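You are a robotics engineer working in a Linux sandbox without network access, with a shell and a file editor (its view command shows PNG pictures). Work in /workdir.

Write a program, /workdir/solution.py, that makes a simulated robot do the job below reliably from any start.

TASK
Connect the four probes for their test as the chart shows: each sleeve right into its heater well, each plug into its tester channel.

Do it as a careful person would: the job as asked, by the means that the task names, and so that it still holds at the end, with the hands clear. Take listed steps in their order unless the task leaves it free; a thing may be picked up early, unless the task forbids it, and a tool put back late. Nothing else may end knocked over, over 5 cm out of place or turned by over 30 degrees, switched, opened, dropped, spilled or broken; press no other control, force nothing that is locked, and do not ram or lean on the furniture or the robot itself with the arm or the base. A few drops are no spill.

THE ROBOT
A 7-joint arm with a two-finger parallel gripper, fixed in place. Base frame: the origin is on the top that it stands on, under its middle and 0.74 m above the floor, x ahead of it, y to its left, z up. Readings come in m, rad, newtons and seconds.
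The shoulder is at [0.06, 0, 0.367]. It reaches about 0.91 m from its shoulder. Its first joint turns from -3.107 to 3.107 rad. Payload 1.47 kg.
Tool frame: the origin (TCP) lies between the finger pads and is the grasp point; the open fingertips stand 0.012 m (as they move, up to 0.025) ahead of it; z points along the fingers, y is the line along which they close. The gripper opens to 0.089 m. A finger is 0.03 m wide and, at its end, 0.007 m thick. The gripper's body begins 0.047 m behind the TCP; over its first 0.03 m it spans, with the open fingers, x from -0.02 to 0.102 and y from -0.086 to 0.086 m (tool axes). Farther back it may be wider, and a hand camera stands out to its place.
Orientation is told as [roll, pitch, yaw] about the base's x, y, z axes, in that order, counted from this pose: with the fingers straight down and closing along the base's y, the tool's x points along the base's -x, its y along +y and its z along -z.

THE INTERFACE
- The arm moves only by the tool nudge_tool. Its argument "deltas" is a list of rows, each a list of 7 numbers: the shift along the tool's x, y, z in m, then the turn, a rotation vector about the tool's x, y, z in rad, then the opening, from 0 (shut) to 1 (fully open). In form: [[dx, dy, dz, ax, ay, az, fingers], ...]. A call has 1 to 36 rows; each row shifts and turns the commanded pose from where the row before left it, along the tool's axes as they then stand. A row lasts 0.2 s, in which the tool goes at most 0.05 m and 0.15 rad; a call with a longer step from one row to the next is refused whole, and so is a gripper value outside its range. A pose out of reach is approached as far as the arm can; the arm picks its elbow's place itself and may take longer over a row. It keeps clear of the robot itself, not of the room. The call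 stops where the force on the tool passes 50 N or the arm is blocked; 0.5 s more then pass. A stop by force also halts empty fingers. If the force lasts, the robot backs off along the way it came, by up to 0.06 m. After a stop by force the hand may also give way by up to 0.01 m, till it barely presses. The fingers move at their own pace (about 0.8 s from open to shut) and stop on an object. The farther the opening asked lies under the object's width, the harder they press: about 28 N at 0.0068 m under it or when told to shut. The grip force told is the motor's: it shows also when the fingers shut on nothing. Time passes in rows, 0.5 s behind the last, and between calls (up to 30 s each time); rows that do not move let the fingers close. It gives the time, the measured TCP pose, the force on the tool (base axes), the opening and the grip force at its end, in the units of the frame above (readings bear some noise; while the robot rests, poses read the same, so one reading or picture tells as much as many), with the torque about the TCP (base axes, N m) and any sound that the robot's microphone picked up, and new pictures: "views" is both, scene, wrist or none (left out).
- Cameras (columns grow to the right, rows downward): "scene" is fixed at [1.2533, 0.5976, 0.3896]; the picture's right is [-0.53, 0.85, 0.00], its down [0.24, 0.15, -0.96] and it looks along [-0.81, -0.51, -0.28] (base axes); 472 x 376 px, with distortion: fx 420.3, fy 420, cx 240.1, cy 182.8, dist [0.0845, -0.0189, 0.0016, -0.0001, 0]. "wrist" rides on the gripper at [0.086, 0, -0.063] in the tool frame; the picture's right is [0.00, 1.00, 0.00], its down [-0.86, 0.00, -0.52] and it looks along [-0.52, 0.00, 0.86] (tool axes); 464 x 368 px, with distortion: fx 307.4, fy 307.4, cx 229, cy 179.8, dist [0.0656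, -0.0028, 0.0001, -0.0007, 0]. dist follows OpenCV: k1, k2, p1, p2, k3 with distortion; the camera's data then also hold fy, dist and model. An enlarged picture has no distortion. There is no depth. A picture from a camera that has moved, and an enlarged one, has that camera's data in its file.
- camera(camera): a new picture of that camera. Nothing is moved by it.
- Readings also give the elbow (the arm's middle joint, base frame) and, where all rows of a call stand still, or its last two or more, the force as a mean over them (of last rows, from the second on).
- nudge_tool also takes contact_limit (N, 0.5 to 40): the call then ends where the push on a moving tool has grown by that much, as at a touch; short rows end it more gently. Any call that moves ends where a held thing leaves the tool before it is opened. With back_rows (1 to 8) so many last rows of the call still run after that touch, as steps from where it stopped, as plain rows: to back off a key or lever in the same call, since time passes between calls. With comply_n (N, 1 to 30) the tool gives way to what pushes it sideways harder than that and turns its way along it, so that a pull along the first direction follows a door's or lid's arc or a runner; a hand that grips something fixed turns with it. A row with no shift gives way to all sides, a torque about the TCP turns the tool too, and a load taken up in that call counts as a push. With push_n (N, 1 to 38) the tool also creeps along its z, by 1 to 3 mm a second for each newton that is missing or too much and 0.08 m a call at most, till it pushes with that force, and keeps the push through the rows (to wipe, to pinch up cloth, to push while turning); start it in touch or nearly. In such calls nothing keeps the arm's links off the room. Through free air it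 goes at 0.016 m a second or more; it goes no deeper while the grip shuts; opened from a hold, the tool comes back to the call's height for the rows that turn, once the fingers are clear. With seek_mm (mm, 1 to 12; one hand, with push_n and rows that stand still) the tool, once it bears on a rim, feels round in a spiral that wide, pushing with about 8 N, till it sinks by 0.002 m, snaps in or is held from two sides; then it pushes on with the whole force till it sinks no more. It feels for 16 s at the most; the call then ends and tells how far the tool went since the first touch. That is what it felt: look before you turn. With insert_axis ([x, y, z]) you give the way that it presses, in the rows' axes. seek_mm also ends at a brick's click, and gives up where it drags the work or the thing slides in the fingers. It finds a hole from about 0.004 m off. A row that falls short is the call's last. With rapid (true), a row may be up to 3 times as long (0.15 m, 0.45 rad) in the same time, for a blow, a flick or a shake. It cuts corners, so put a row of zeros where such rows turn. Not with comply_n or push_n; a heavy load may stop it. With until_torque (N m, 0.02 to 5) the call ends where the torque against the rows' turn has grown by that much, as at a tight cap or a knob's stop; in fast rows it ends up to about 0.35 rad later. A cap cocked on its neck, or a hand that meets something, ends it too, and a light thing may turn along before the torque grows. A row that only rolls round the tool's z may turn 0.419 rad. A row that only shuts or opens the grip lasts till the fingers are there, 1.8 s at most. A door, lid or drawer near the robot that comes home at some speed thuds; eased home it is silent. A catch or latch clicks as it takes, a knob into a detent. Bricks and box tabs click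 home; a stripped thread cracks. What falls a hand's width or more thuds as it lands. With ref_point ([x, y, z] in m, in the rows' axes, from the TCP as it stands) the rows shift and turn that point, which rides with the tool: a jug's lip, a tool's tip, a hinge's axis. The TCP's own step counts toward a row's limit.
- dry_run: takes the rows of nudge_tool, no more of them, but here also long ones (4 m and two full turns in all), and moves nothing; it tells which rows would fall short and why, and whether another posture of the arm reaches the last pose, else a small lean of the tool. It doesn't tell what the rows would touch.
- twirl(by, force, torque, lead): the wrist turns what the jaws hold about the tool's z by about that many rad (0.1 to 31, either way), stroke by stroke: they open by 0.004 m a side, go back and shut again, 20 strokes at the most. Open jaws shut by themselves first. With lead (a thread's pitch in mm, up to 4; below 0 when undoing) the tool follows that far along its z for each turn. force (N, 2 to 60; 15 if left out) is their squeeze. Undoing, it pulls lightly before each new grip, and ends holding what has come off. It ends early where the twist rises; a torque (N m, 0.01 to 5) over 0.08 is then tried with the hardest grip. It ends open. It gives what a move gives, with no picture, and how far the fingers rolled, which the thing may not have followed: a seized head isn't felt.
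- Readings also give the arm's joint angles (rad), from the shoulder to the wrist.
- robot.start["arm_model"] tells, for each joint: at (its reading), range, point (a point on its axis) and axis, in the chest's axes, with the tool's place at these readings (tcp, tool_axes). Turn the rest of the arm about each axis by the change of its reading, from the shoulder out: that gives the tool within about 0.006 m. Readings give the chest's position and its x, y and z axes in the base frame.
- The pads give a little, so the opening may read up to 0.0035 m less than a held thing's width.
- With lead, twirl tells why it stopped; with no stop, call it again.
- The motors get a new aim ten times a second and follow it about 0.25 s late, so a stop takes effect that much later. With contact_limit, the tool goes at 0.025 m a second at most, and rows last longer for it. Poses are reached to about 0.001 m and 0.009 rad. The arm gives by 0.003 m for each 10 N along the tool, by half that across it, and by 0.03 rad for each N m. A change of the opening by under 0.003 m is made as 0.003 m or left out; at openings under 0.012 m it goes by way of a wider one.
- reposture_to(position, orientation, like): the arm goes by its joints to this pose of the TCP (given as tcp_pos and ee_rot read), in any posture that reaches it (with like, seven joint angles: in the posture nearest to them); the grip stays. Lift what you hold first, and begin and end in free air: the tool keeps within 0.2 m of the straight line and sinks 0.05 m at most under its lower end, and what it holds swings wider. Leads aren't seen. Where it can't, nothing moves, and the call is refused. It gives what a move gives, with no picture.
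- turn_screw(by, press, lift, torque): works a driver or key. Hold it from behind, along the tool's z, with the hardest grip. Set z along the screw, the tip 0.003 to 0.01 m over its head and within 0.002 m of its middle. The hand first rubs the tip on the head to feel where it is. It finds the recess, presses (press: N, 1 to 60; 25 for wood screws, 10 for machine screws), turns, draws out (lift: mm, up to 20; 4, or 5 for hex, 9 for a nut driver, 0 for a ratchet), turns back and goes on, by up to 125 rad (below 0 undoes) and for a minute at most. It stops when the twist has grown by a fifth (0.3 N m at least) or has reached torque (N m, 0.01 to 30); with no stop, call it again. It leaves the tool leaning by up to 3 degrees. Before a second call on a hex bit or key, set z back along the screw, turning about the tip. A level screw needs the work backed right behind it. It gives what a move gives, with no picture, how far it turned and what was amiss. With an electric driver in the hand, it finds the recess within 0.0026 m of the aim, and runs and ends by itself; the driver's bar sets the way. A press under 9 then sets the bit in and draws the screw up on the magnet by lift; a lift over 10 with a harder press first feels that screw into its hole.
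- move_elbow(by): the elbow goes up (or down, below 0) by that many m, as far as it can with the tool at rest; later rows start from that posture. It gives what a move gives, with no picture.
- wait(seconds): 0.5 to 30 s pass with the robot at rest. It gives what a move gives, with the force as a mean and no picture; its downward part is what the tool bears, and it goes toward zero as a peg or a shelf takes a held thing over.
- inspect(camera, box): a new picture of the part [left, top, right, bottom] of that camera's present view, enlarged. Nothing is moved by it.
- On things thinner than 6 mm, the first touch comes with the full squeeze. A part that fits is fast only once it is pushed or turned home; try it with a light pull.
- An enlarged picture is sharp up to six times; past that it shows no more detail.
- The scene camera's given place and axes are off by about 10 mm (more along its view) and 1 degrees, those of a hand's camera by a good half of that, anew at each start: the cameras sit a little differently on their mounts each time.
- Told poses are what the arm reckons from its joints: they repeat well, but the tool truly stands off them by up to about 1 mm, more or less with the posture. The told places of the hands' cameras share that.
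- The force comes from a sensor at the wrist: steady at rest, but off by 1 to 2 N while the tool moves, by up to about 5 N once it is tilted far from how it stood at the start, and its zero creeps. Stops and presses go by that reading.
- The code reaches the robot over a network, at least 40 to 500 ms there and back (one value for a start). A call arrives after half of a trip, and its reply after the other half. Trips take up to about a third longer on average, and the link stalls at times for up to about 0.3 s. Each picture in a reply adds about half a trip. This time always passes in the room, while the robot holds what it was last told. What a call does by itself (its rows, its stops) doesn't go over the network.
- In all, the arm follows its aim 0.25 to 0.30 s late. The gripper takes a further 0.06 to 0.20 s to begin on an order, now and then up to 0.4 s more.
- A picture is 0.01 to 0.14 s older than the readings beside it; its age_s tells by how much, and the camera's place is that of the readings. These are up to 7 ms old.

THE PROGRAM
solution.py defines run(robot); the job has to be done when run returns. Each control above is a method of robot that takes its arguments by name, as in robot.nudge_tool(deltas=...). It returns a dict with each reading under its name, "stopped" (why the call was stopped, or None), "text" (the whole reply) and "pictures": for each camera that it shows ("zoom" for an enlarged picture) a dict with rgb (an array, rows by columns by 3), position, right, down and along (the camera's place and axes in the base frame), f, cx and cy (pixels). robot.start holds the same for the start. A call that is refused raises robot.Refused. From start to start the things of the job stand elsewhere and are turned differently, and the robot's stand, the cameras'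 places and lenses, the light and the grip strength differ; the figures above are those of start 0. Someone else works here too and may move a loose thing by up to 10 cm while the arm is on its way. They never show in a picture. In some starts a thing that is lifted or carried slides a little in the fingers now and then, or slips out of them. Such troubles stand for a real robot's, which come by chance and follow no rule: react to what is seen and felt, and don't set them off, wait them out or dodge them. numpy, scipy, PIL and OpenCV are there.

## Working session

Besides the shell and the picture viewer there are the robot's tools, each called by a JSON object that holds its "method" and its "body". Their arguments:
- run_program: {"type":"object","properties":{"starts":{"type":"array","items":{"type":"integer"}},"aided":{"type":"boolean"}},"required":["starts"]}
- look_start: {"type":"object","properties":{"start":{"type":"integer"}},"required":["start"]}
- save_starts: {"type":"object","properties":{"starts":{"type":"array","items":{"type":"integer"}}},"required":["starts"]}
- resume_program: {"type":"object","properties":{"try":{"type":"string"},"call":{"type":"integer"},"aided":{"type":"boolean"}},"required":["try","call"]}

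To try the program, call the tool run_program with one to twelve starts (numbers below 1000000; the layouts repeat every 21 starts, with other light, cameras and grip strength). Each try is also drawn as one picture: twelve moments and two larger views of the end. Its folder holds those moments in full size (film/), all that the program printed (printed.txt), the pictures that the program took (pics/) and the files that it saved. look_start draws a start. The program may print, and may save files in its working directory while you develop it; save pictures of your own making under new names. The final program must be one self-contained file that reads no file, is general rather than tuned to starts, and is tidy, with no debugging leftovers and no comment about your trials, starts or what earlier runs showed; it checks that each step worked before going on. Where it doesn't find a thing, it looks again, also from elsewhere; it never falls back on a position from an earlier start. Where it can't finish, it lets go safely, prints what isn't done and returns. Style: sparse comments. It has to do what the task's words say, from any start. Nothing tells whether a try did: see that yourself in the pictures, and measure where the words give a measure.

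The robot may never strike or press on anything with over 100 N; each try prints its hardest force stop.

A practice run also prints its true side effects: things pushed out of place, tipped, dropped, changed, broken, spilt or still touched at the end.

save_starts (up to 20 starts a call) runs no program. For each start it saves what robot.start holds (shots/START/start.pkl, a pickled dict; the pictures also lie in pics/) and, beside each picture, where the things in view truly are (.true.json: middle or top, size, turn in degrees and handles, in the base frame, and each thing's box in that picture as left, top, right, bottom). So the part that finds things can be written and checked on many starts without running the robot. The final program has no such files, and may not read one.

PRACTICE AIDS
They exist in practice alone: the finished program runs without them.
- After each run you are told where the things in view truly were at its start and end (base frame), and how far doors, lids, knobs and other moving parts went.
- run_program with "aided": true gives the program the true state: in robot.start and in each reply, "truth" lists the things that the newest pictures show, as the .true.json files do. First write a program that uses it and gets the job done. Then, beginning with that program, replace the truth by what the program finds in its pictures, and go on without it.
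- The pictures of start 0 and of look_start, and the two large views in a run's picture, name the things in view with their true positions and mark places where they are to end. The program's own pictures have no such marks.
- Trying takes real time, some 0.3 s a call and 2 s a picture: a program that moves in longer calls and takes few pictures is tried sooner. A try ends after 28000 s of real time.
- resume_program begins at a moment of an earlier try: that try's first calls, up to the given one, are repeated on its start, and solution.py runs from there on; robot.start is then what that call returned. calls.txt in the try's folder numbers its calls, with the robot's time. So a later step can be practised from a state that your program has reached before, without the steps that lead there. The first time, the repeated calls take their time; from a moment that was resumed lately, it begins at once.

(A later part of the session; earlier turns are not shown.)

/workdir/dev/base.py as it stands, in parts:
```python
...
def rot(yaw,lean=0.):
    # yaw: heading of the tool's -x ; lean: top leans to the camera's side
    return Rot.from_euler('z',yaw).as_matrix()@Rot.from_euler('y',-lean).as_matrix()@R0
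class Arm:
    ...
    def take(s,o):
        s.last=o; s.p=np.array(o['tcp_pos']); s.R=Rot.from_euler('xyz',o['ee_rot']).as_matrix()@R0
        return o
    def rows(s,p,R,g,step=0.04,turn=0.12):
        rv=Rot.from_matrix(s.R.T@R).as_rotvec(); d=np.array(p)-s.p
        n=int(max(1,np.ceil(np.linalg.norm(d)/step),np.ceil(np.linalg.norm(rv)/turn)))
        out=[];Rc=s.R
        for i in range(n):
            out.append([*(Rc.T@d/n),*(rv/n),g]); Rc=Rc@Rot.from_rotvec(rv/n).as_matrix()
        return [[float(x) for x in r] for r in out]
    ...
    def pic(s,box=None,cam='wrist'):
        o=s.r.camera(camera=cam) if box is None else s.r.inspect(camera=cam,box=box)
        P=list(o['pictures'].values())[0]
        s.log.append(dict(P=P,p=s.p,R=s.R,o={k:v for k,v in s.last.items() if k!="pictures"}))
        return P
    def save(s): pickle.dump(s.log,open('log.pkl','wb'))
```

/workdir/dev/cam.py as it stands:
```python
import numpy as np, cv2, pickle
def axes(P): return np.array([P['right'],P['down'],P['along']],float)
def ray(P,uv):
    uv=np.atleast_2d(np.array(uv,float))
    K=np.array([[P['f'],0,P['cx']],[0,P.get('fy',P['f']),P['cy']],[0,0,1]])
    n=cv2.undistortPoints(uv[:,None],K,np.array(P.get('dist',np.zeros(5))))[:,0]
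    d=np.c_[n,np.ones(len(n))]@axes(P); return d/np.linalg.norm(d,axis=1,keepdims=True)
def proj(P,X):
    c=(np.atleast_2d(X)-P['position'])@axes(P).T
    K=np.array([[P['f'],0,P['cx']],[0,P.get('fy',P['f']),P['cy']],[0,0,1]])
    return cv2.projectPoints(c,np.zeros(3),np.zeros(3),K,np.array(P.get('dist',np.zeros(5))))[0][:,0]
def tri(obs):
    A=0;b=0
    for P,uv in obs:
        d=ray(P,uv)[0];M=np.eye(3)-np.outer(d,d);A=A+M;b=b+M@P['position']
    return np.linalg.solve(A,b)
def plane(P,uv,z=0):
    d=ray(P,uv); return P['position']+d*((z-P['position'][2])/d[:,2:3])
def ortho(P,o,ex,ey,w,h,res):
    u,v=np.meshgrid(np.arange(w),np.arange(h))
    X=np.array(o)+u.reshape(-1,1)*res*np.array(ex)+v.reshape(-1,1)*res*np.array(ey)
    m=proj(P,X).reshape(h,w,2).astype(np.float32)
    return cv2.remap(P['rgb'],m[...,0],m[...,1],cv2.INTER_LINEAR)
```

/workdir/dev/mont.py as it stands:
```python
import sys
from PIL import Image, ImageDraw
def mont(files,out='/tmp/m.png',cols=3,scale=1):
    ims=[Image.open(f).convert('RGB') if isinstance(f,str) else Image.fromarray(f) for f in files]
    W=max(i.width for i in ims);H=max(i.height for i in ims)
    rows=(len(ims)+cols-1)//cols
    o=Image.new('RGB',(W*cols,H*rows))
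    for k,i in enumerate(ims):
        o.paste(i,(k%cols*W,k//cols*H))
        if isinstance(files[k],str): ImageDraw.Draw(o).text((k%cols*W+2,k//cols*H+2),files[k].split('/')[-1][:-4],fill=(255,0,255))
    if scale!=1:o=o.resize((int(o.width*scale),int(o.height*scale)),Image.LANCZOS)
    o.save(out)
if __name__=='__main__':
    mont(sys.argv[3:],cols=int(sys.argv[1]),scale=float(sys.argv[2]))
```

```bash
cd /workdir; head -62 runs/005_start1/printed.txt | sed 's/ j \[.*\] t/ t/' | grep -v -e chest -e elbow; python3 dev/mont.py 5 0.72 $(ls runs/005_start1/pics/*.png | grep -v 000_ | tail -n +2)
```

```text
go [0.55 0.33 0.06] err [ 0.5 -0.5 -0.4] [ 0.    -0.002  0.002] None F [0.0, 0.0, -0.4] gap 0.0265 t 2.4
zero [0.5501, 0.3298, 0.0594] [0.0, -0.002, 0.002]
zero [0.5501, 0.3298, 0.0595] [0.0, -0.004, 0.002]
go [0.55 0.33 0.06] err [ 0.3 -0.1  0.9] [ 0.    -0.004  0.002] None F [-0.4, 0.0, -0.2] gap 0.0265 t 5.3
go [0.55 0.33 0.06] err [ 0.5  0.1 -0.7] [ 0.002  0.009 -0.007] None F [-0.5, 0.0, 0.0] gap 0.0265 t 6.5
go [0.55 0.33 0.06] err [0.  0.3 0.5] [ 0.    -0.002  0.002] None F [-0.4, -0.1, 0.0] gap 0.0265 t 7.4
0.3mm [0.5488, 0.3298, 0.0603] [0.0, -0.002, 0.002]
0.3mm [0.5488, 0.3298, 0.0604] [0.0, -0.002, 0.002]
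0.3mm [0.5488, 0.3298, 0.0604] [0.0, -0.002, 0.002]
0.3mm [0.5488, 0.3298, 0.0604] [0.0, -0.002, 0.002]
0.3mm [0.5485, 0.3309, 0.0601] [0.0, -0.002, 0.003]
0.3mm [0.5486, 0.3308, 0.06] [0.0, -0.002, 0.002]
0.3mm [0.5486, 0.3308, 0.06] [0.0, -0.002, 0.002]
0.3mm [0.5486, 0.3308, 0.06] [0.0, -0.002, 0.002]
go [0.62  0.305 0.04 ] err [-0.5  1.3 -0.1] [0.    0.    0.003] None F [-0.3, 0.3, -0.1] gap 0.0265 t 16.6
go [0.62  0.305 0.01 ] err [-0.1  1.  15.3] [ 0.    -0.002  0.003] stopped in row 18: the force on the tool changed by as much as was asked; the commanded pose now lies on the row's line, as far along as the tool got F [-0.2, -0.3, 0.3] gap 0.0265 t 21.1
[0.6199, 0.306, 0.0253] stopped in row 18: the force on the tool changed by as much as was asked; the commanded pose now lies on the row's line, as far along as the tool got
go [0.62  0.305 0.04 ] err [-1.2 -1.1 -0.7] [-0.002  0.    -0.005] None F [-0.6, -0.7, -0.3] gap 0.0265 t 22.1
go [0.62  0.305 0.04 ] err [0.3 0.7 0.1] [-0.002 -0.     0.003] None F [-0.1, -0.3, -0.4] gap 0.0132 t 23.6
go [0.62  0.305 0.01 ] err [ 1.   1.2 15.5] [-0.002 -0.     0.003] stopped in row 19: the force on the tool changed by as much as was asked; the commanded pose now lies on the row's line, as far along as the tool got F [0.1, -0.1, 0.2] gap 0.0132 t 28.4
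[0.621, 0.3062, 0.0255] stopped in row 19: the force on the tool changed by as much as was asked; the commanded pose now lies on the row's line, as far along as the tool got
go [0.62  0.305 0.04 ] err [ 0.2 -0.3  0.1] [-0.002 -0.002 -0.005] None F [-0.4, -0.1, -0.2] gap 0.0132 t 29.5
go [0.62  0.305 0.04 ] err [-0.7  0.  -0.4] [0.005 0.006 0.004] None F [0.2, 0.0, 0.0] gap 0.0132 t 30.6
go [0.62  0.305 0.01 ] err [ 0.6 -0.2 17.6] [ 0.003  0.007 -0.006] stopped in row 15: the force on the tool changed by as much as was asked; the commanded pose now lies on the row's line, as far along as the tool got F [0.0, -0.1, 0.1] gap 0.0132 t 34.7
[0.6206, 0.3048, 0.0276] stopped in row 15: the force on the tool changed by as much as was asked; the commanded pose now lies on the row's line, as far along as the tool got
go [0.62  0.305 0.04 ] err [-0.3 -0.5  0.6] [-0.001 -0.006  0.004] None F [-0.1, 0.1, -0.1] gap 0.0132 t 35.8
time: 34.7
tcp_pos: [0.6206, 0.3048, 0.0276]
ee_rot: [0.003, -0.168, -0.007]
contact_force: [0.0, -0.1, 0.1]
torque: [-0.02, 0.0, 0.0]
finger_gap: 0.0132
grip_force: 0.2
joint angles: [0.515, 0.941, -0.005, 1.592, -0.168, 0.466, -2.478]
joints allow a turn about the tool's z of: [6.283, -1.047]
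stopped in row 15: the force on the tool changed by as much as was asked; the commanded pose now lies on the row's line, as far along as the tool got
go [0.6197 0.3045 0.1   ] err [ 0.4  0.3 -0.5] [0. 0. 0.] None F [-0.1, 0.1, -0.2] gap 0.0132 t 37.0
go [0.6401 0.2615 0.099 ] err [-0.5  0.7 -0.2] [0.002 0.002 0.004] None F [0.1, -0.1, -0.3] gap 0.0313 t 38.2
go [0.6401 0.2615 0.059 ] err [ 1.9 -1.1  1. ] [ 0.002 -0.001 -0.005] None F [-0.2, 0.0, 0.5] gap 0.0313 t 39.1
go [0.6401 0.2615 0.029 ] err [-1.8  0.2 -1.4] [ 0.    -0.     0.003] None F [-0.1, 0.0, 0.2] gap 0.0313 t 41.0
go [0.6401 0.2615 0.029 ] err [ 0.6 -0.1 -0.3] [ 0.002 -0.     0.004] None F [0.0, -0.4, -0.3] gap 0.0313 t 42.0
go [0.6401 0.2615 0.029 ] err [-0.5 -0.1  0.9] [ 0.002  0.002 -0.005] None F [0.1, 0.1, 0.4] gap 0.0132 t 44.1
go [0.6396 0.2614 0.0299] err [0. 0. 0.] [0. 0. 0.] None F [0.2, -0.2, 0.3] gap 0.0132 t 45.0
time: 45.0
tcp_pos: [0.6396, 0.2614, 0.0299]
ee_rot: [0.002, -0.173, 0.099]
contact_force: [0.2, -0.2, 0.3]
mean force: [0.22, -0.05, 0.28]
torque: [0.05, 0.04, 0.0]
finger_gap: 0.0132
grip_force: 27.5
joint angles: [0.403, 0.923, 0.03, 1.623, -0.183, 0.435, -2.66]
joints allow a turn about the tool's z of: [6.283, -0.873]
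go [0.6401 0.2615 0.089 ] err [ 0.3  0.3 -0.5] [-0.007 -0.002 -0.006] None F [0.1, -0.3, -0.4] gap 0.0132 t 46.9
go [0.6401 0.2615 0.029 ] err [-0.2  0.8  0.8] [-0.     0.004  0.001] None F [-0.5, -0.5, 2.4] gap 0.0132 t 49.4
go [0.6401 0.2615 0.029 ] err [-0.  -0.2 -0.7] [-0.     0.004  0.003] None F [-0.2, -0.1, 0.0] gap 0.0308 t 50.9
```

View /tmp/m.png

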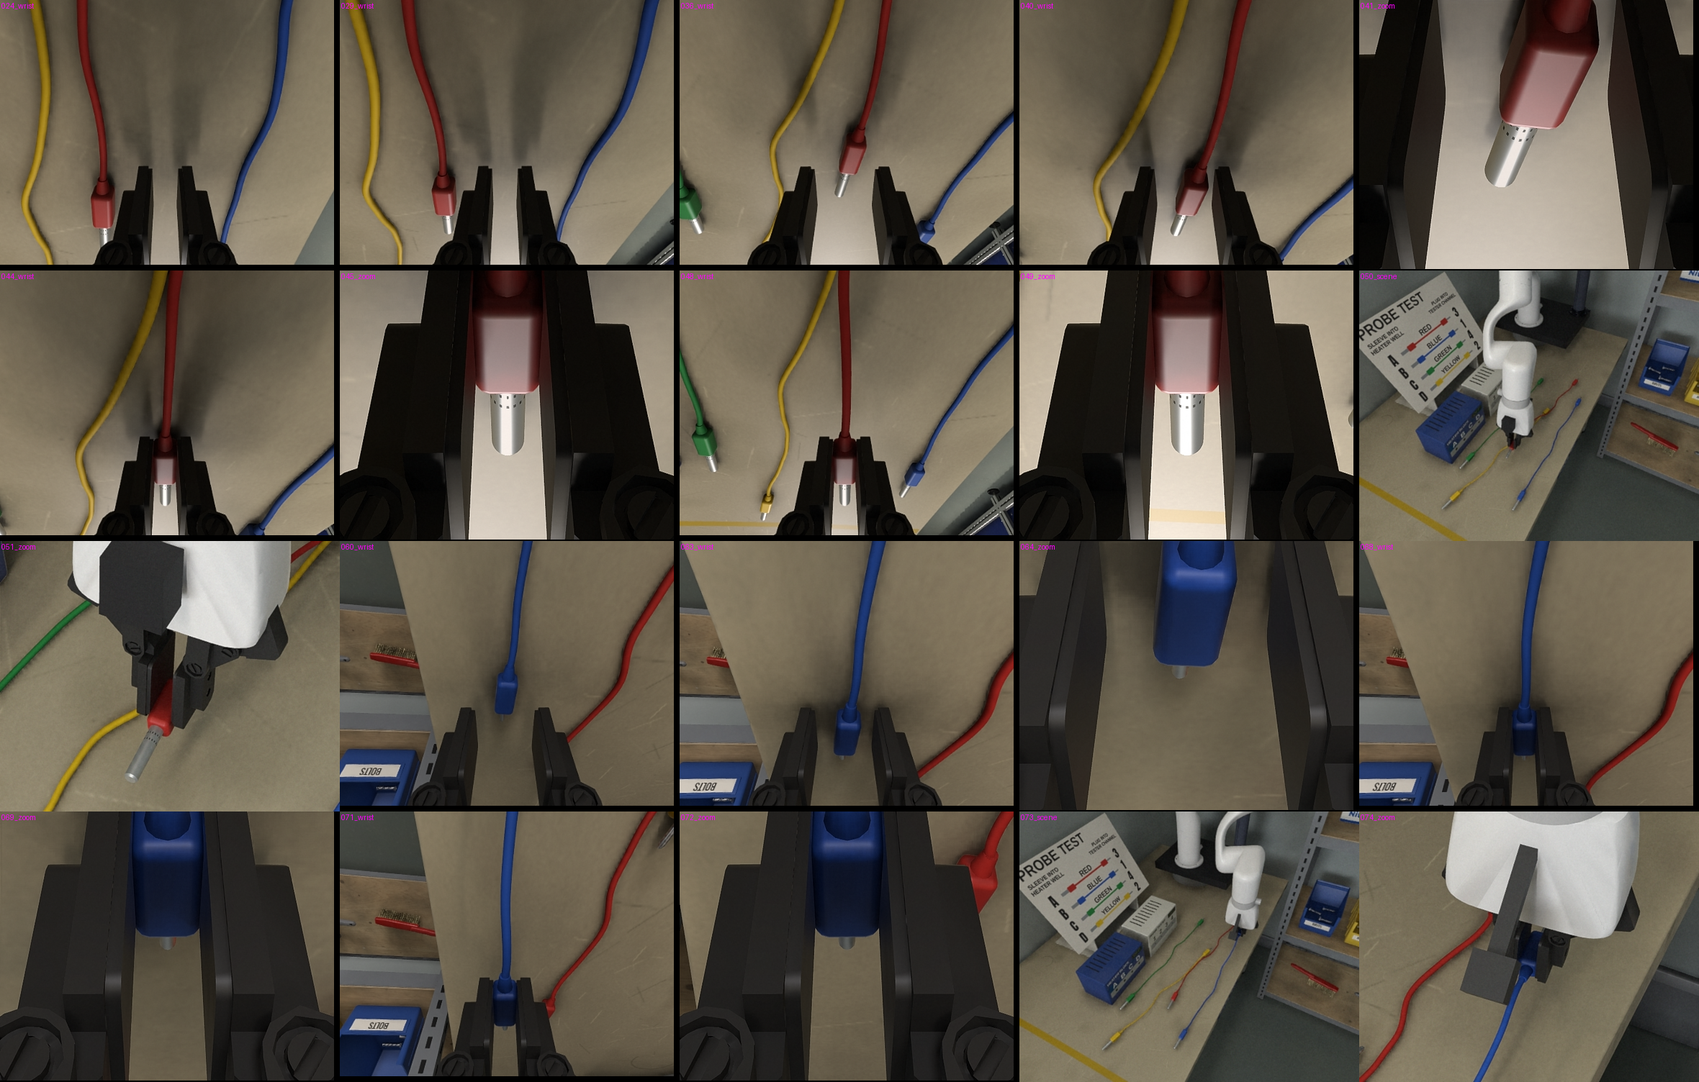

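```bash
cd /workdir; cat dev/base.py > solution.py; cat >> solution.py <<'EOF'
def run(robot):
    a=Arm(robot); d=np.radians
    cp,cR=a.p.copy(),a.R.copy()
    def go(p,R,tag='',**k):
        nonlocal cp,cR
        a.p,a.R=cp,cR
        o=a.take(robot.nudge_tool(deltas=a.rows(p,R,0.3),**k)); cp,cR=np.array(p,float),R
        w=o['pictures'].get('wrist')
        print(tag,'cmd',np.round(cp*1000,1),'err',np.round((a.p-p)*1000,1),np.round(Rot.from_matrix(a.R@R.T).as_rotvec()*1000),o['stopped'],o['time'])
    rng=np.random.default_rng(0)
    T=np.array([0.55,0.25,0.08]); R=rot(d(-90),d(10))
    for i in range(6): go(T+rng.uniform(-.02,.02,3),R,'long')
    go(T,R)
    for i in range(14): go(cp+[0.0002,0,0],R,'x')
    for i in range(10): go(cp+[0,0,0.0003],R,'z')
    for i in range(6): go(cp-[0,0,0.0003],R,'-z')
    for i in range(3):
        go(T+[0,0.01,0],R,'back'); go(T,R,'same')
    for i in range(6):
        go(T+[0.0002*i,0.01,0],R,'back'); go(T+[0.0002*i,0,0],R,'shift')
    for i in range(5): go(cp+[0.0002,0,0],R,'x lim',contact_limit=10)
    for i in range(8): go(cp,Rot.from_euler('z',0.002).as_matrix()@cR,'yaw')
EOF
```

```text
(no output)
```

{"method": "run_program", "body": {"starts": [1]}}

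```text
start 1: the program ran to its end; ended at 69 s after 68 calls; force stops 0; side effects: none; picture: runs/006_start1/film.png
truly, at the start (base frame, m): red probe lead middle [0.438, 0.286, 0.003]; red probe sleeve middle [0.664, 0.264, 0.007], turned 6.0 degrees; red jack plug middle [0.223, 0.308, 0.007], turned 148.0 degrees; blue probe lead middle [0.544, 0.354, 0.003]; blue probe sleeve middle [0.77, 0.349, 0.007], turned -1.0 degrees; blue jack plug middle [0.327, 0.359, 0.007], turned -176.0 degrees; green probe lead middle [0.509, 0.161, 0.003]; green probe sleeve middle [0.734, 0.14, 0.007], turned -2.0 degrees; green jack plug middle [0.293, 0.182, 0.007], turned 172.0 degrees; yellow probe lead middle [0.638, 0.227, 0.003]; yellow probe sleeve middle [0.858, 0.177, 0.007], turned -20.0 degrees; yellow jack plug middle [0.426, 0.274, 0.007], turned 173.0 degrees
truly, at the end (base frame, m): red probe lead middle [0.438, 0.286, 0.003]; red probe sleeve middle [0.664, 0.264, 0.007], turned 6.0 degrees; red jack plug middle [0.223, 0.308, 0.007], turned 148.0 degrees; blue probe lead middle [0.544, 0.354, 0.003]; blue probe sleeve middle [0.77, 0.349, 0.007], turned -1.0 degrees; blue jack plug middle [0.327, 0.359, 0.007], turned -176.0 degrees; green probe lead middle [0.509, 0.161, 0.003]; green probe sleeve middle [0.734, 0.14, 0.007], turned -2.0 degrees; yellow probe lead middle [0.638, 0.227, 0.003]; yellow probe sleeve middle [0.858, 0.177, 0.007], turned -20.0 degrees; yellow jack plug middle [0.426, 0.274, 0.007], turned 173.0 degrees; test chart middle [0.487, -0.161, 0.173], turned -179.0 degrees
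ne 34.3
-z cmd [552.8 250.   82.4] err [-0.2 -0.1  0.2] [2. 2. 3.] None 35.2
-z cmd [552.8 250.   82.1] err [-0.3 -0.1  0.5] [2. 2. 3.] None 36.2
-z cmd [552.8 250.   81.8] err [-0.2  0.  -0.2] [2. 2. 3.] None 37.2
-z cmd [552.8 250.   81.5] err [-0.1  0.   0.2] [2. 2. 3.] None 38.1
-z cmd [552.8 250.   81.2] err [-0.1  0.   0.5] [2. 2. 3.] None 39.1
back cmd [550. 260.  80.] err [-0.2 -0.5  0.4] [2. 2. 1.] None 40.0
same cmd [550. 250.  80.] err [-0.4  0.5  0.4] [4. 2. 3.] None 41.0
back cmd [550. 260.  80.] err [-0.3 -0.2  0.1] [2. 2. 3.] None 42.0
same cmd [550. 250.  80.] err [-0.3  0.6  0.2] [4. 2. 3.] None 42.9
back cmd [550. 260.  80.] err [-0.8 -0.3  0. ] [2. 2. 3.] None 43.9
same cmd [550. 250.  80.] err [-0.2 -0.2  0.3] [4. 2. 3.] None 44.8
back cmd [550. 260.  80.] err [-0.2 -0.2  0.4] [2. 2. 3.] None 45.8
shift cmd [550. 250.  80.] err [-0.4  0.7  0.2] [2. 1. 2.] None 46.8
back cmd [550.2 260.   80. ] err [-0.3 -0.3  0.3] [-0.  1.  2.] None 47.7
shift cmd [550.2 250.   80. ] err [-0.3  0.1  0.4] [ 2. -0. -0.] None 48.7
back cmd [550.4 260.   80. ] err [-0.6 -0.6  0.3] [-0. -0.  2.] None 49.7
shift cmd [550.4 250.   80. ] err [-0.1  0.   0. ] [ 2. -0. -0.] None 50.6
back cmd [550.6 260.   80. ] err [-0.2 -0.2  0. ] [-0.  1.  2.] None 51.6
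shift cmd [550.6 250.   80. ] err [0.2 0.3 0.4] [2. 0. 2.] None 52.5
back cmd [550.8 260.   80. ] err [-0.2  0.1  0.3] [2. 0. 2.] None 53.5
shift cmd [550.8 250.   80. ] err [-0.5  0.3  0.3] [2. 0. 2.] None 54.5
back cmd [551. 260.  80.] err [-0.6  0.2  0. ] [2. 0. 2.] None 55.4
shift cmd [551. 250.  80.] err [-0.5  0.4  0.2] [2. 0. 2.] None 56.4
x lim cmd [551.2 250.   80. ] err [-0.6  0.4  0.1] [2. 0. 2.] None 57.3
x lim cmd [551.4 250.   80. ] err [-0.8  0.4  0.1] [2. 0. 2.] None 58.3
x lim cmd [551.6 250.   80. ] err [0.4 0.1 0. ] [2. 0. 2.] None 59.2
x lim cmd [551.8 250.   80. ] err [0.2 0.1 0. ] [2. 0. 2.] None 60.2
x lim cmd [552. 250.  80.] err [0. 0. 0.] [2. 0. 2.] None 61.2
yaw cmd [552. 250.  80.] err [0.  0.1 0. ] [ 2.  0. -0.] None 62.1
yaw cmd [552. 250.  80.] err [0.  0.1 0. ] [ 2.  0. -2.] None 63.1
yaw cmd [552. 250.  80.] err [0. 0. 0.] [ 2.  0. -4.] None 64.0
yaw cmd [552. 250.  80.] err [-0.1  0.1  0. ] [2. 0. 3.] None 65.0
yaw cmd [552. 250.  80.] err [-0.1  0.1  0. ] [2. 0. 1.] None 66.0
yaw cmd [552. 250.  80.] err [-0.1  0.1  0. ] [ 2.  0. -1.] None 66.9
yaw cmd [552. 250.  80.] err [0.  0.1 0. ] [ 2.  0. -3.] None 67.9
yaw cmd [552. 250.  80.] err [-0.1  0.1 -0.1] [2. 0. 3.] None 68.8
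```

```bash
cd /workdir; cat runs/006_start1/printed.txt | sed 's/None//'
```

```text
long cmd [555.5 240.8  61.6] err [ 0.   0.  -0.3] [2. 2. 3.]  3.6
long cmd [530.7 262.5  96.5] err [-0.7 -0.8  0.1] [2. 0. 4.]  4.7
long cmd [554.3 259.2  81.7] err [0.  0.4 0.1] [2. 2. 3.]  5.9
long cmd [567.4 262.6  60.1] err [0.4 0.7 1. ] [2. 2. 3.]  6.8
long cmd [564.3 231.3  89.2] err [-0.3  0.1  0. ] [4. 2. 3.]  8.0
long cmd [537.  264.5  81.7] err [-0.3 -0.3  0.4] [2. 0. 4.]  9.2
 cmd [550. 250.  80.] err [-0.2  0.1 -0.2] [2. 2. 3.]  10.3
x cmd [550.2 250.   80. ] err [-0.3  0.2 -0.1] [2. 2. 3.]  11.2
x cmd [550.4 250.   80. ] err [-0.5  0.2 -0.1] [2. 2. 3.]  12.2
x cmd [550.6 250.   80. ] err [-0.7  0.1 -0.1] [2. 2. 3.]  13.1
x cmd [550.8 250.   80. ] err [ 0.1  0.8 -0.3] [2. 2. 3.]  14.1
x cmd [551. 250.  80.] err [-0.2  0.8 -0.4] [2. 2. 3.]  15.1
x cmd [551.2 250.   80. ] err [-0.4  0.8 -0.3] [2. 2. 3.]  16.0
x cmd [551.4 250.   80. ] err [-0.2 -0.1 -0.1] [2. 2. 3.]  17.0
x cmd [551.6 250.   80. ] err [-0.4  0.  -0.1] [2. 2. 3.]  17.9
x cmd [551.8 250.   80. ] err [-0.4  0.1  0. ] [2. 2. 3.]  18.9
x cmd [552. 250.  80.] err [ 0.2  0.4 -0.2] [2. 2. 3.]  19.9
x cmd [552.2 250.   80. ] err [ 0.   0.4 -0.2] [2. 2. 3.]  20.8
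x cmd [552.4 250.   80. ] err [-0.2  0.4 -0.2] [2. 2. 3.]  21.8
x cmd [552.6 250.   80. ] err [-0.4  0.4 -0.2] [2. 2. 3.]  22.8
x cmd [552.8 250.   80. ] err [-0.6  0.4 -0.2] [2. 2. 3.]  23.7
z cmd [552.8 250.   80.3] err [-0.6  0.4 -0.5] [2. 2. 3.]  24.7
z cmd [552.8 250.   80.6] err [-0.6  0.5  0.3] [2. 2. 3.]  25.6
z cmd [552.8 250.   80.9] err [-0.6  0.5 -0.1] [2. 2. 3.]  26.6
z cmd [552.8 250.   81.2] err [-0.6  0.5 -0.4] [2. 2. 3.]  27.5
z cmd [552.8 250.   81.5] err [-0.1 -0.2  0.6] [2. 2. 3.]  28.5
z cmd [552.8 250.   81.8] err [-0.2 -0.1  0.2] [2. 2. 3.]  29.5
z cmd [552.8 250.   82.1] err [-0.2 -0.1  0. ] [2. 2. 3.]  30.4
z cmd [552.8 250.   82.4] err [-0.2 -0.1  0.3] [2. 2. 3.]  31.4
z cmd [552.8 250.   82.7] err [-0.3 -0.1 -0.1] [2. 2. 3.]  32.4
z cmd [552.8 250.   83. ] err [-0.2 -0.1 -0.4] [2. 2. 3.]  33.3
-z cmd [552.8 250.   82.7] err [-0.3 -0.1 -0.1] [2. 2. 3.]  34.3
-z cmd [552.8 250.   82.4] err [-0.2 -0.1  0.2] [2. 2. 3.]  35.2
-z cmd [552.8 250.   82.1] err [-0.3 -0.1  0.5] [2. 2. 3.]  36.2
-z cmd [552.8 250.   81.8] err [-0.2  0.  -0.2] [2. 2. 3.]  37.2
-z cmd [552.8 250.   81.5] err [-0.1  0.   0.2] [2. 2. 3.]  38.1
-z cmd [552.8 250.   81.2] err [-0.1  0.   0.5] [2. 2. 3.]  39.1
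back cmd [550. 260.  80.] err [-0.2 -0.5  0.4] [2. 2. 1.]  40.0
same cmd [550. 250.  80.] err [-0.4  0.5  0.4] [4. 2. 3.]  41.0
back cmd [550. 260.  80.] err [-0.3 -0.2  0.1] [2. 2. 3.]  42.0
same cmd [550. 250.  80.] err [-0.3  0.6  0.2] [4. 2. 3.]  42.9
back cmd [550. 260.  80.] err [-0.8 -0.3  0. ] [2. 2. 3.]  43.9
same cmd [550. 250.  80.] err [-0.2 -0.2  0.3] [4. 2. 3.]  44.8
back cmd [550. 260.  80.] err [-0.2 -0.2  0.4] [2. 2. 3.]  45.8
shift cmd [550. 250.  80.] err [-0.4  0.7  0.2] [2. 1. 2.]  46.8
back cmd [550.2 260.   80. ] err [-0.3 -0.3  0.3] [-0.  1.  2.]  47.7
shift cmd [550.2 250.   80. ] err [-0.3  0.1  0.4] [ 2. -0. -0.]  48.7
back cmd [550.4 260.   80. ] err [-0.6 -0.6  0.3] [-0. -0.  2.]  49.7
shift cmd [550.4 250.   80. ] err [-0.1  0.   0. ] [ 2. -0. -0.]  50.6
back cmd [550.6 260.   80. ] err [-0.2 -0.2  0. ] [-0.  1.  2.]  51.6
shift cmd [550.6 250.   80. ] err [0.2 0.3 0.4] [2. 0. 2.]  52.5
back cmd [550.8 260.   80. ] err [-0.2  0.1  0.3] [2. 0. 2.]  53.5
shift cmd [550.8 250.   80. ] err [-0.5  0.3  0.3] [2. 0. 2.]  54.5
back cmd [551. 260.  80.] err [-0.6  0.2  0. ] [2. 0. 2.]  55.4
shift cmd [551. 250.  80.] err [-0.5  0.4  0.2] [2. 0. 2.]  56.4
x lim cmd [551.2 250.   80. ] err [-0.6  0.4  0.1] [2. 0. 2.]  57.3
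x lim cmd [551.4 250.   80. ] err [-0.8  0.4  0.1] [2. 0. 2.]  58.3
x lim cmd [551.6 250.   80. ] err [0.4 0.1 0. ] [2. 0. 2.]  59.2
x lim cmd [551.8 250.   80. ] err [0.2 0.1 0. ] [2. 0. 2.]  60.2
x lim cmd [552. 250.  80.] err [0. 0. 0.] [2. 0. 2.]  61.2
yaw cmd [552. 250.  80.] err [0.  0.1 0. ] [ 2.  0. -0.]  62.1
yaw cmd [552. 250.  80.] err [0.  0.1 0. ] [ 2.  0. -2.]  63.1
yaw cmd [552. 250.  80.] err [0. 0. 0.] [ 2.  0. -4.]  64.0
yaw cmd [552. 250.  80.] err [-0.1  0.1  0. ] [2. 0. 3.]  65.0
yaw cmd [552. 250.  80.] err [-0.1  0.1  0. ] [2. 0. 1.]  66.0
yaw cmd [552. 250.  80.] err [-0.1  0.1  0. ] [ 2.  0. -1.]  66.9
yaw cmd [552. 250.  80.] err [0.  0.1 0. ] [ 2.  0. -3.]  67.9
yaw cmd [552. 250.  80.] err [-0.1  0.1 -0.1] [2. 0. 3.]  68.8
```

```bash
cd /workdir; cat > /tmp/a.py <<'EOF'
import sys; sys.path.insert(0,'/workdir/dev')
from cam import *
np.set_printoptions(precision=4,suppress=True,linewidth=200)
for r in ('004','005'):
  L=pickle.load(open(f'runs/{r}_start1/log.pkl','rb'))
  for l in L:
    P=l['P']
    if np.linalg.norm(P['position']-l['p'])>0.2: continue
    print(l['R'].T@(P['position']-l['p']),(axes(P)@l['R'])[[0,2]].ravel(),P['f'],P['cx'],P['cy'],P['rgb'].shape)
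EOF
python3 /tmp/a.py
cat dev/base.py > solution.py; cat >> solution.py <<'EOF'
def run(robot):
    a=Arm(robot); d=np.radians
    a.go([a.p[0],max(a.p[1],0.2),max(a.p[2],0.33)])
    a.go([0.5,0.25,0.33],rot(d(-90),0),g=1); a.pic()
    a.go([0.33,0.25,0.33],rot(d(-90),d(-20))); a.pic()
    a.go([0.62,0.25,0.33],rot(d(-90),d(-20))); a.pic()
    a.go([0.55,0.3,0.22],rot(d(-90),d(20))); a.pic(); a.pic([0,50,232,234]); a.pic([232,50,464,234])
    a.go([0.5,0.2,0.25],rot(d(-90),d(45))); a.pic()
    a.save()
EOF
```

```text
[ 0.0868 -0.0004 -0.0619] [ 0.0007  1.     -0.0022 -0.5176  0.0021  0.8556] 307.4 229.0 179.8 (368, 464, 3)
[ 0.088  -0.0005 -0.0623] [-0.001   1.      0.0001 -0.5165 -0.0006  0.8563] 307.4 229.0 179.8 (368, 464, 3)
[ 0.0872 -0.     -0.0627] [-0.0028  1.     -0.0002 -0.5173 -0.0013  0.8558] 307.4 229.0 179.8 (368, 464, 3)
[ 0.0873 -0.0001 -0.0623] [-0.0009  1.      0.0007 -0.5171 -0.0011  0.856 ] 307.4 229.0 179.8 (368, 464, 3)
[ 0.0871 -0.     -0.0623] [-0.0013  1.      0.001  -0.5167 -0.0015  0.8562] 620.4 225.8 178.4 (374, 464, 3)
[ 0.0869 -0.0001 -0.0621] [-0.0008  1.     -0.0022 -0.5176  0.0016  0.8556] 307.4 229.0 179.8 (368, 464, 3)
[ 0.087  -0.0003 -0.0621] [-0.0006  1.     -0.0032 -0.5177  0.0025  0.8555] 620.4 225.8 178.4 (374, 464, 3)
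[ 0.087   0.0005 -0.0621] [-0.0022  1.      0.0005 -0.5173 -0.0015  0.8558] 307.4 229.0 179.8 (368, 464, 3)
[ 0.087   0.0004 -0.0621] [-0.0023  1.      0.0007 -0.5173 -0.0017  0.8558] 1232.2 219.9 241.9 (374, 464, 3)
[ 0.087   0.0008 -0.0619] [ 0.0001  1.      0.0002 -0.5168  0.      0.8562] 307.4 229.0 179.8 (368, 464, 3)
[ 0.0865 -0.0006 -0.0618] [-0.0001  1.     -0.0001 -0.5166  0.0001  0.8562] 307.4 229.0 179.8 (368, 464, 3)
[ 0.0866 -0.0006 -0.0618] [ 0.0004  1.      0.0001 -0.5168  0.0002  0.856 ] 1232.2 219.9 241.9 (374, 464, 3)
[ 0.0861 -0.0013 -0.0621] [ 0.0002  1.     -0.0034 -0.5176  0.003   0.8556] 307.4 229.0 179.8 (368, 464, 3)
[ 0.0861  0.0001 -0.0616] [-0.0016  1.      0.0008 -0.5187 -0.0015  0.855 ] 307.4 229.0 179.8 (368, 464, 3)
[ 0.0861  0.0008 -0.0619] [-0.0008  1.      0.0004 -0.5176 -0.0007  0.8556] 307.4 229.0 179.8 (368, 464, 3)
[ 0.0862  0.0007 -0.0622] [-0.001   1.      0.0014 -0.5181 -0.0017  0.8553] 307.4 229.0 179.8 (368, 464, 3)
[ 0.0884  0.001  -0.0607] [-0.0003  1.      0.0013 -0.5146 -0.0012  0.8574] 307.4 229.0 179.8 (368, 464, 3)
[ 0.0865  0.0012 -0.0618] [-0.0011  1.      0.0014 -0.5163 -0.0017  0.8564] 307.4 229.0 179.8 (368, 464, 3)
[ 0.0865  0.0012 -0.0618] [-0.001   1.      0.0015 -0.5163 -0.0018  0.8564] 926.1 231.8 -180.4 (374, 464, 3)
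[ 0.0864  0.001  -0.0617] [-0.001   1.      0.0015 -0.5182 -0.0018  0.8553] 307.4 229.0 179.8 (368, 464, 3)
[ 0.0864  0.001  -0.0617] [-0.001   1.      0.0015 -0.5181 -0.0018  0.8553] 926.1 231.8 -180.4 (374, 464, 3)
[ 0.0865  0.001  -0.0617] [-0.0003  1.0001  0.0011 -0.5179 -0.0011  0.8554] 307.4 229.0 179.8 (368, 464, 3)
[ 0.0865  0.001  -0.0617] [-0.0004  1.0001  0.001  -0.5182 -0.001   0.8553] 926.1 231.8 -180.4 (374, 464, 3)
[ 0.0861 -0.001  -0.0619] [ 0.001   1.      0.0007 -0.5164 -0.0001  0.8564] 307.4 229.0 179.8 (368, 464, 3)
[ 0.0858 -0.001  -0.0617] [ 0.0013  1.     -0.0013 -0.5176  0.0017  0.8556] 307.4 229.0 179.8 (368, 464, 3)
[ 0.0858 -0.0011 -0.0616] [ 0.0016  1.     -0.0012 -0.5177  0.0019  0.8557] 926.1 231.8 -180.4 (374, 464, 3)
[ 0.0863 -0.0009 -0.0617] [-0.0004  1.     -0.0009 -0.5177  0.0004  0.8556] 307.4 229.0 179.8 (368, 464, 3)
[ 0.0863 -0.0009 -0.0617] [-0.0004  1.     -0.0009 -0.5177  0.0004  0.8556] 926.1 231.8 -180.4 (374, 464, 3)
[ 0.0866 -0.0009 -0.0623] [-0.0006  1.0001  0.0001 -0.517  -0.0005  0.856 ] 307.4 229.0 179.8 (368, 464, 3)
[ 0.0867 -0.0007 -0.063 ] [-0.001   1.      0.0011 -0.5167 -0.0014  0.8562] 926.1 231.8 -180.4 (374, 464, 3)
```

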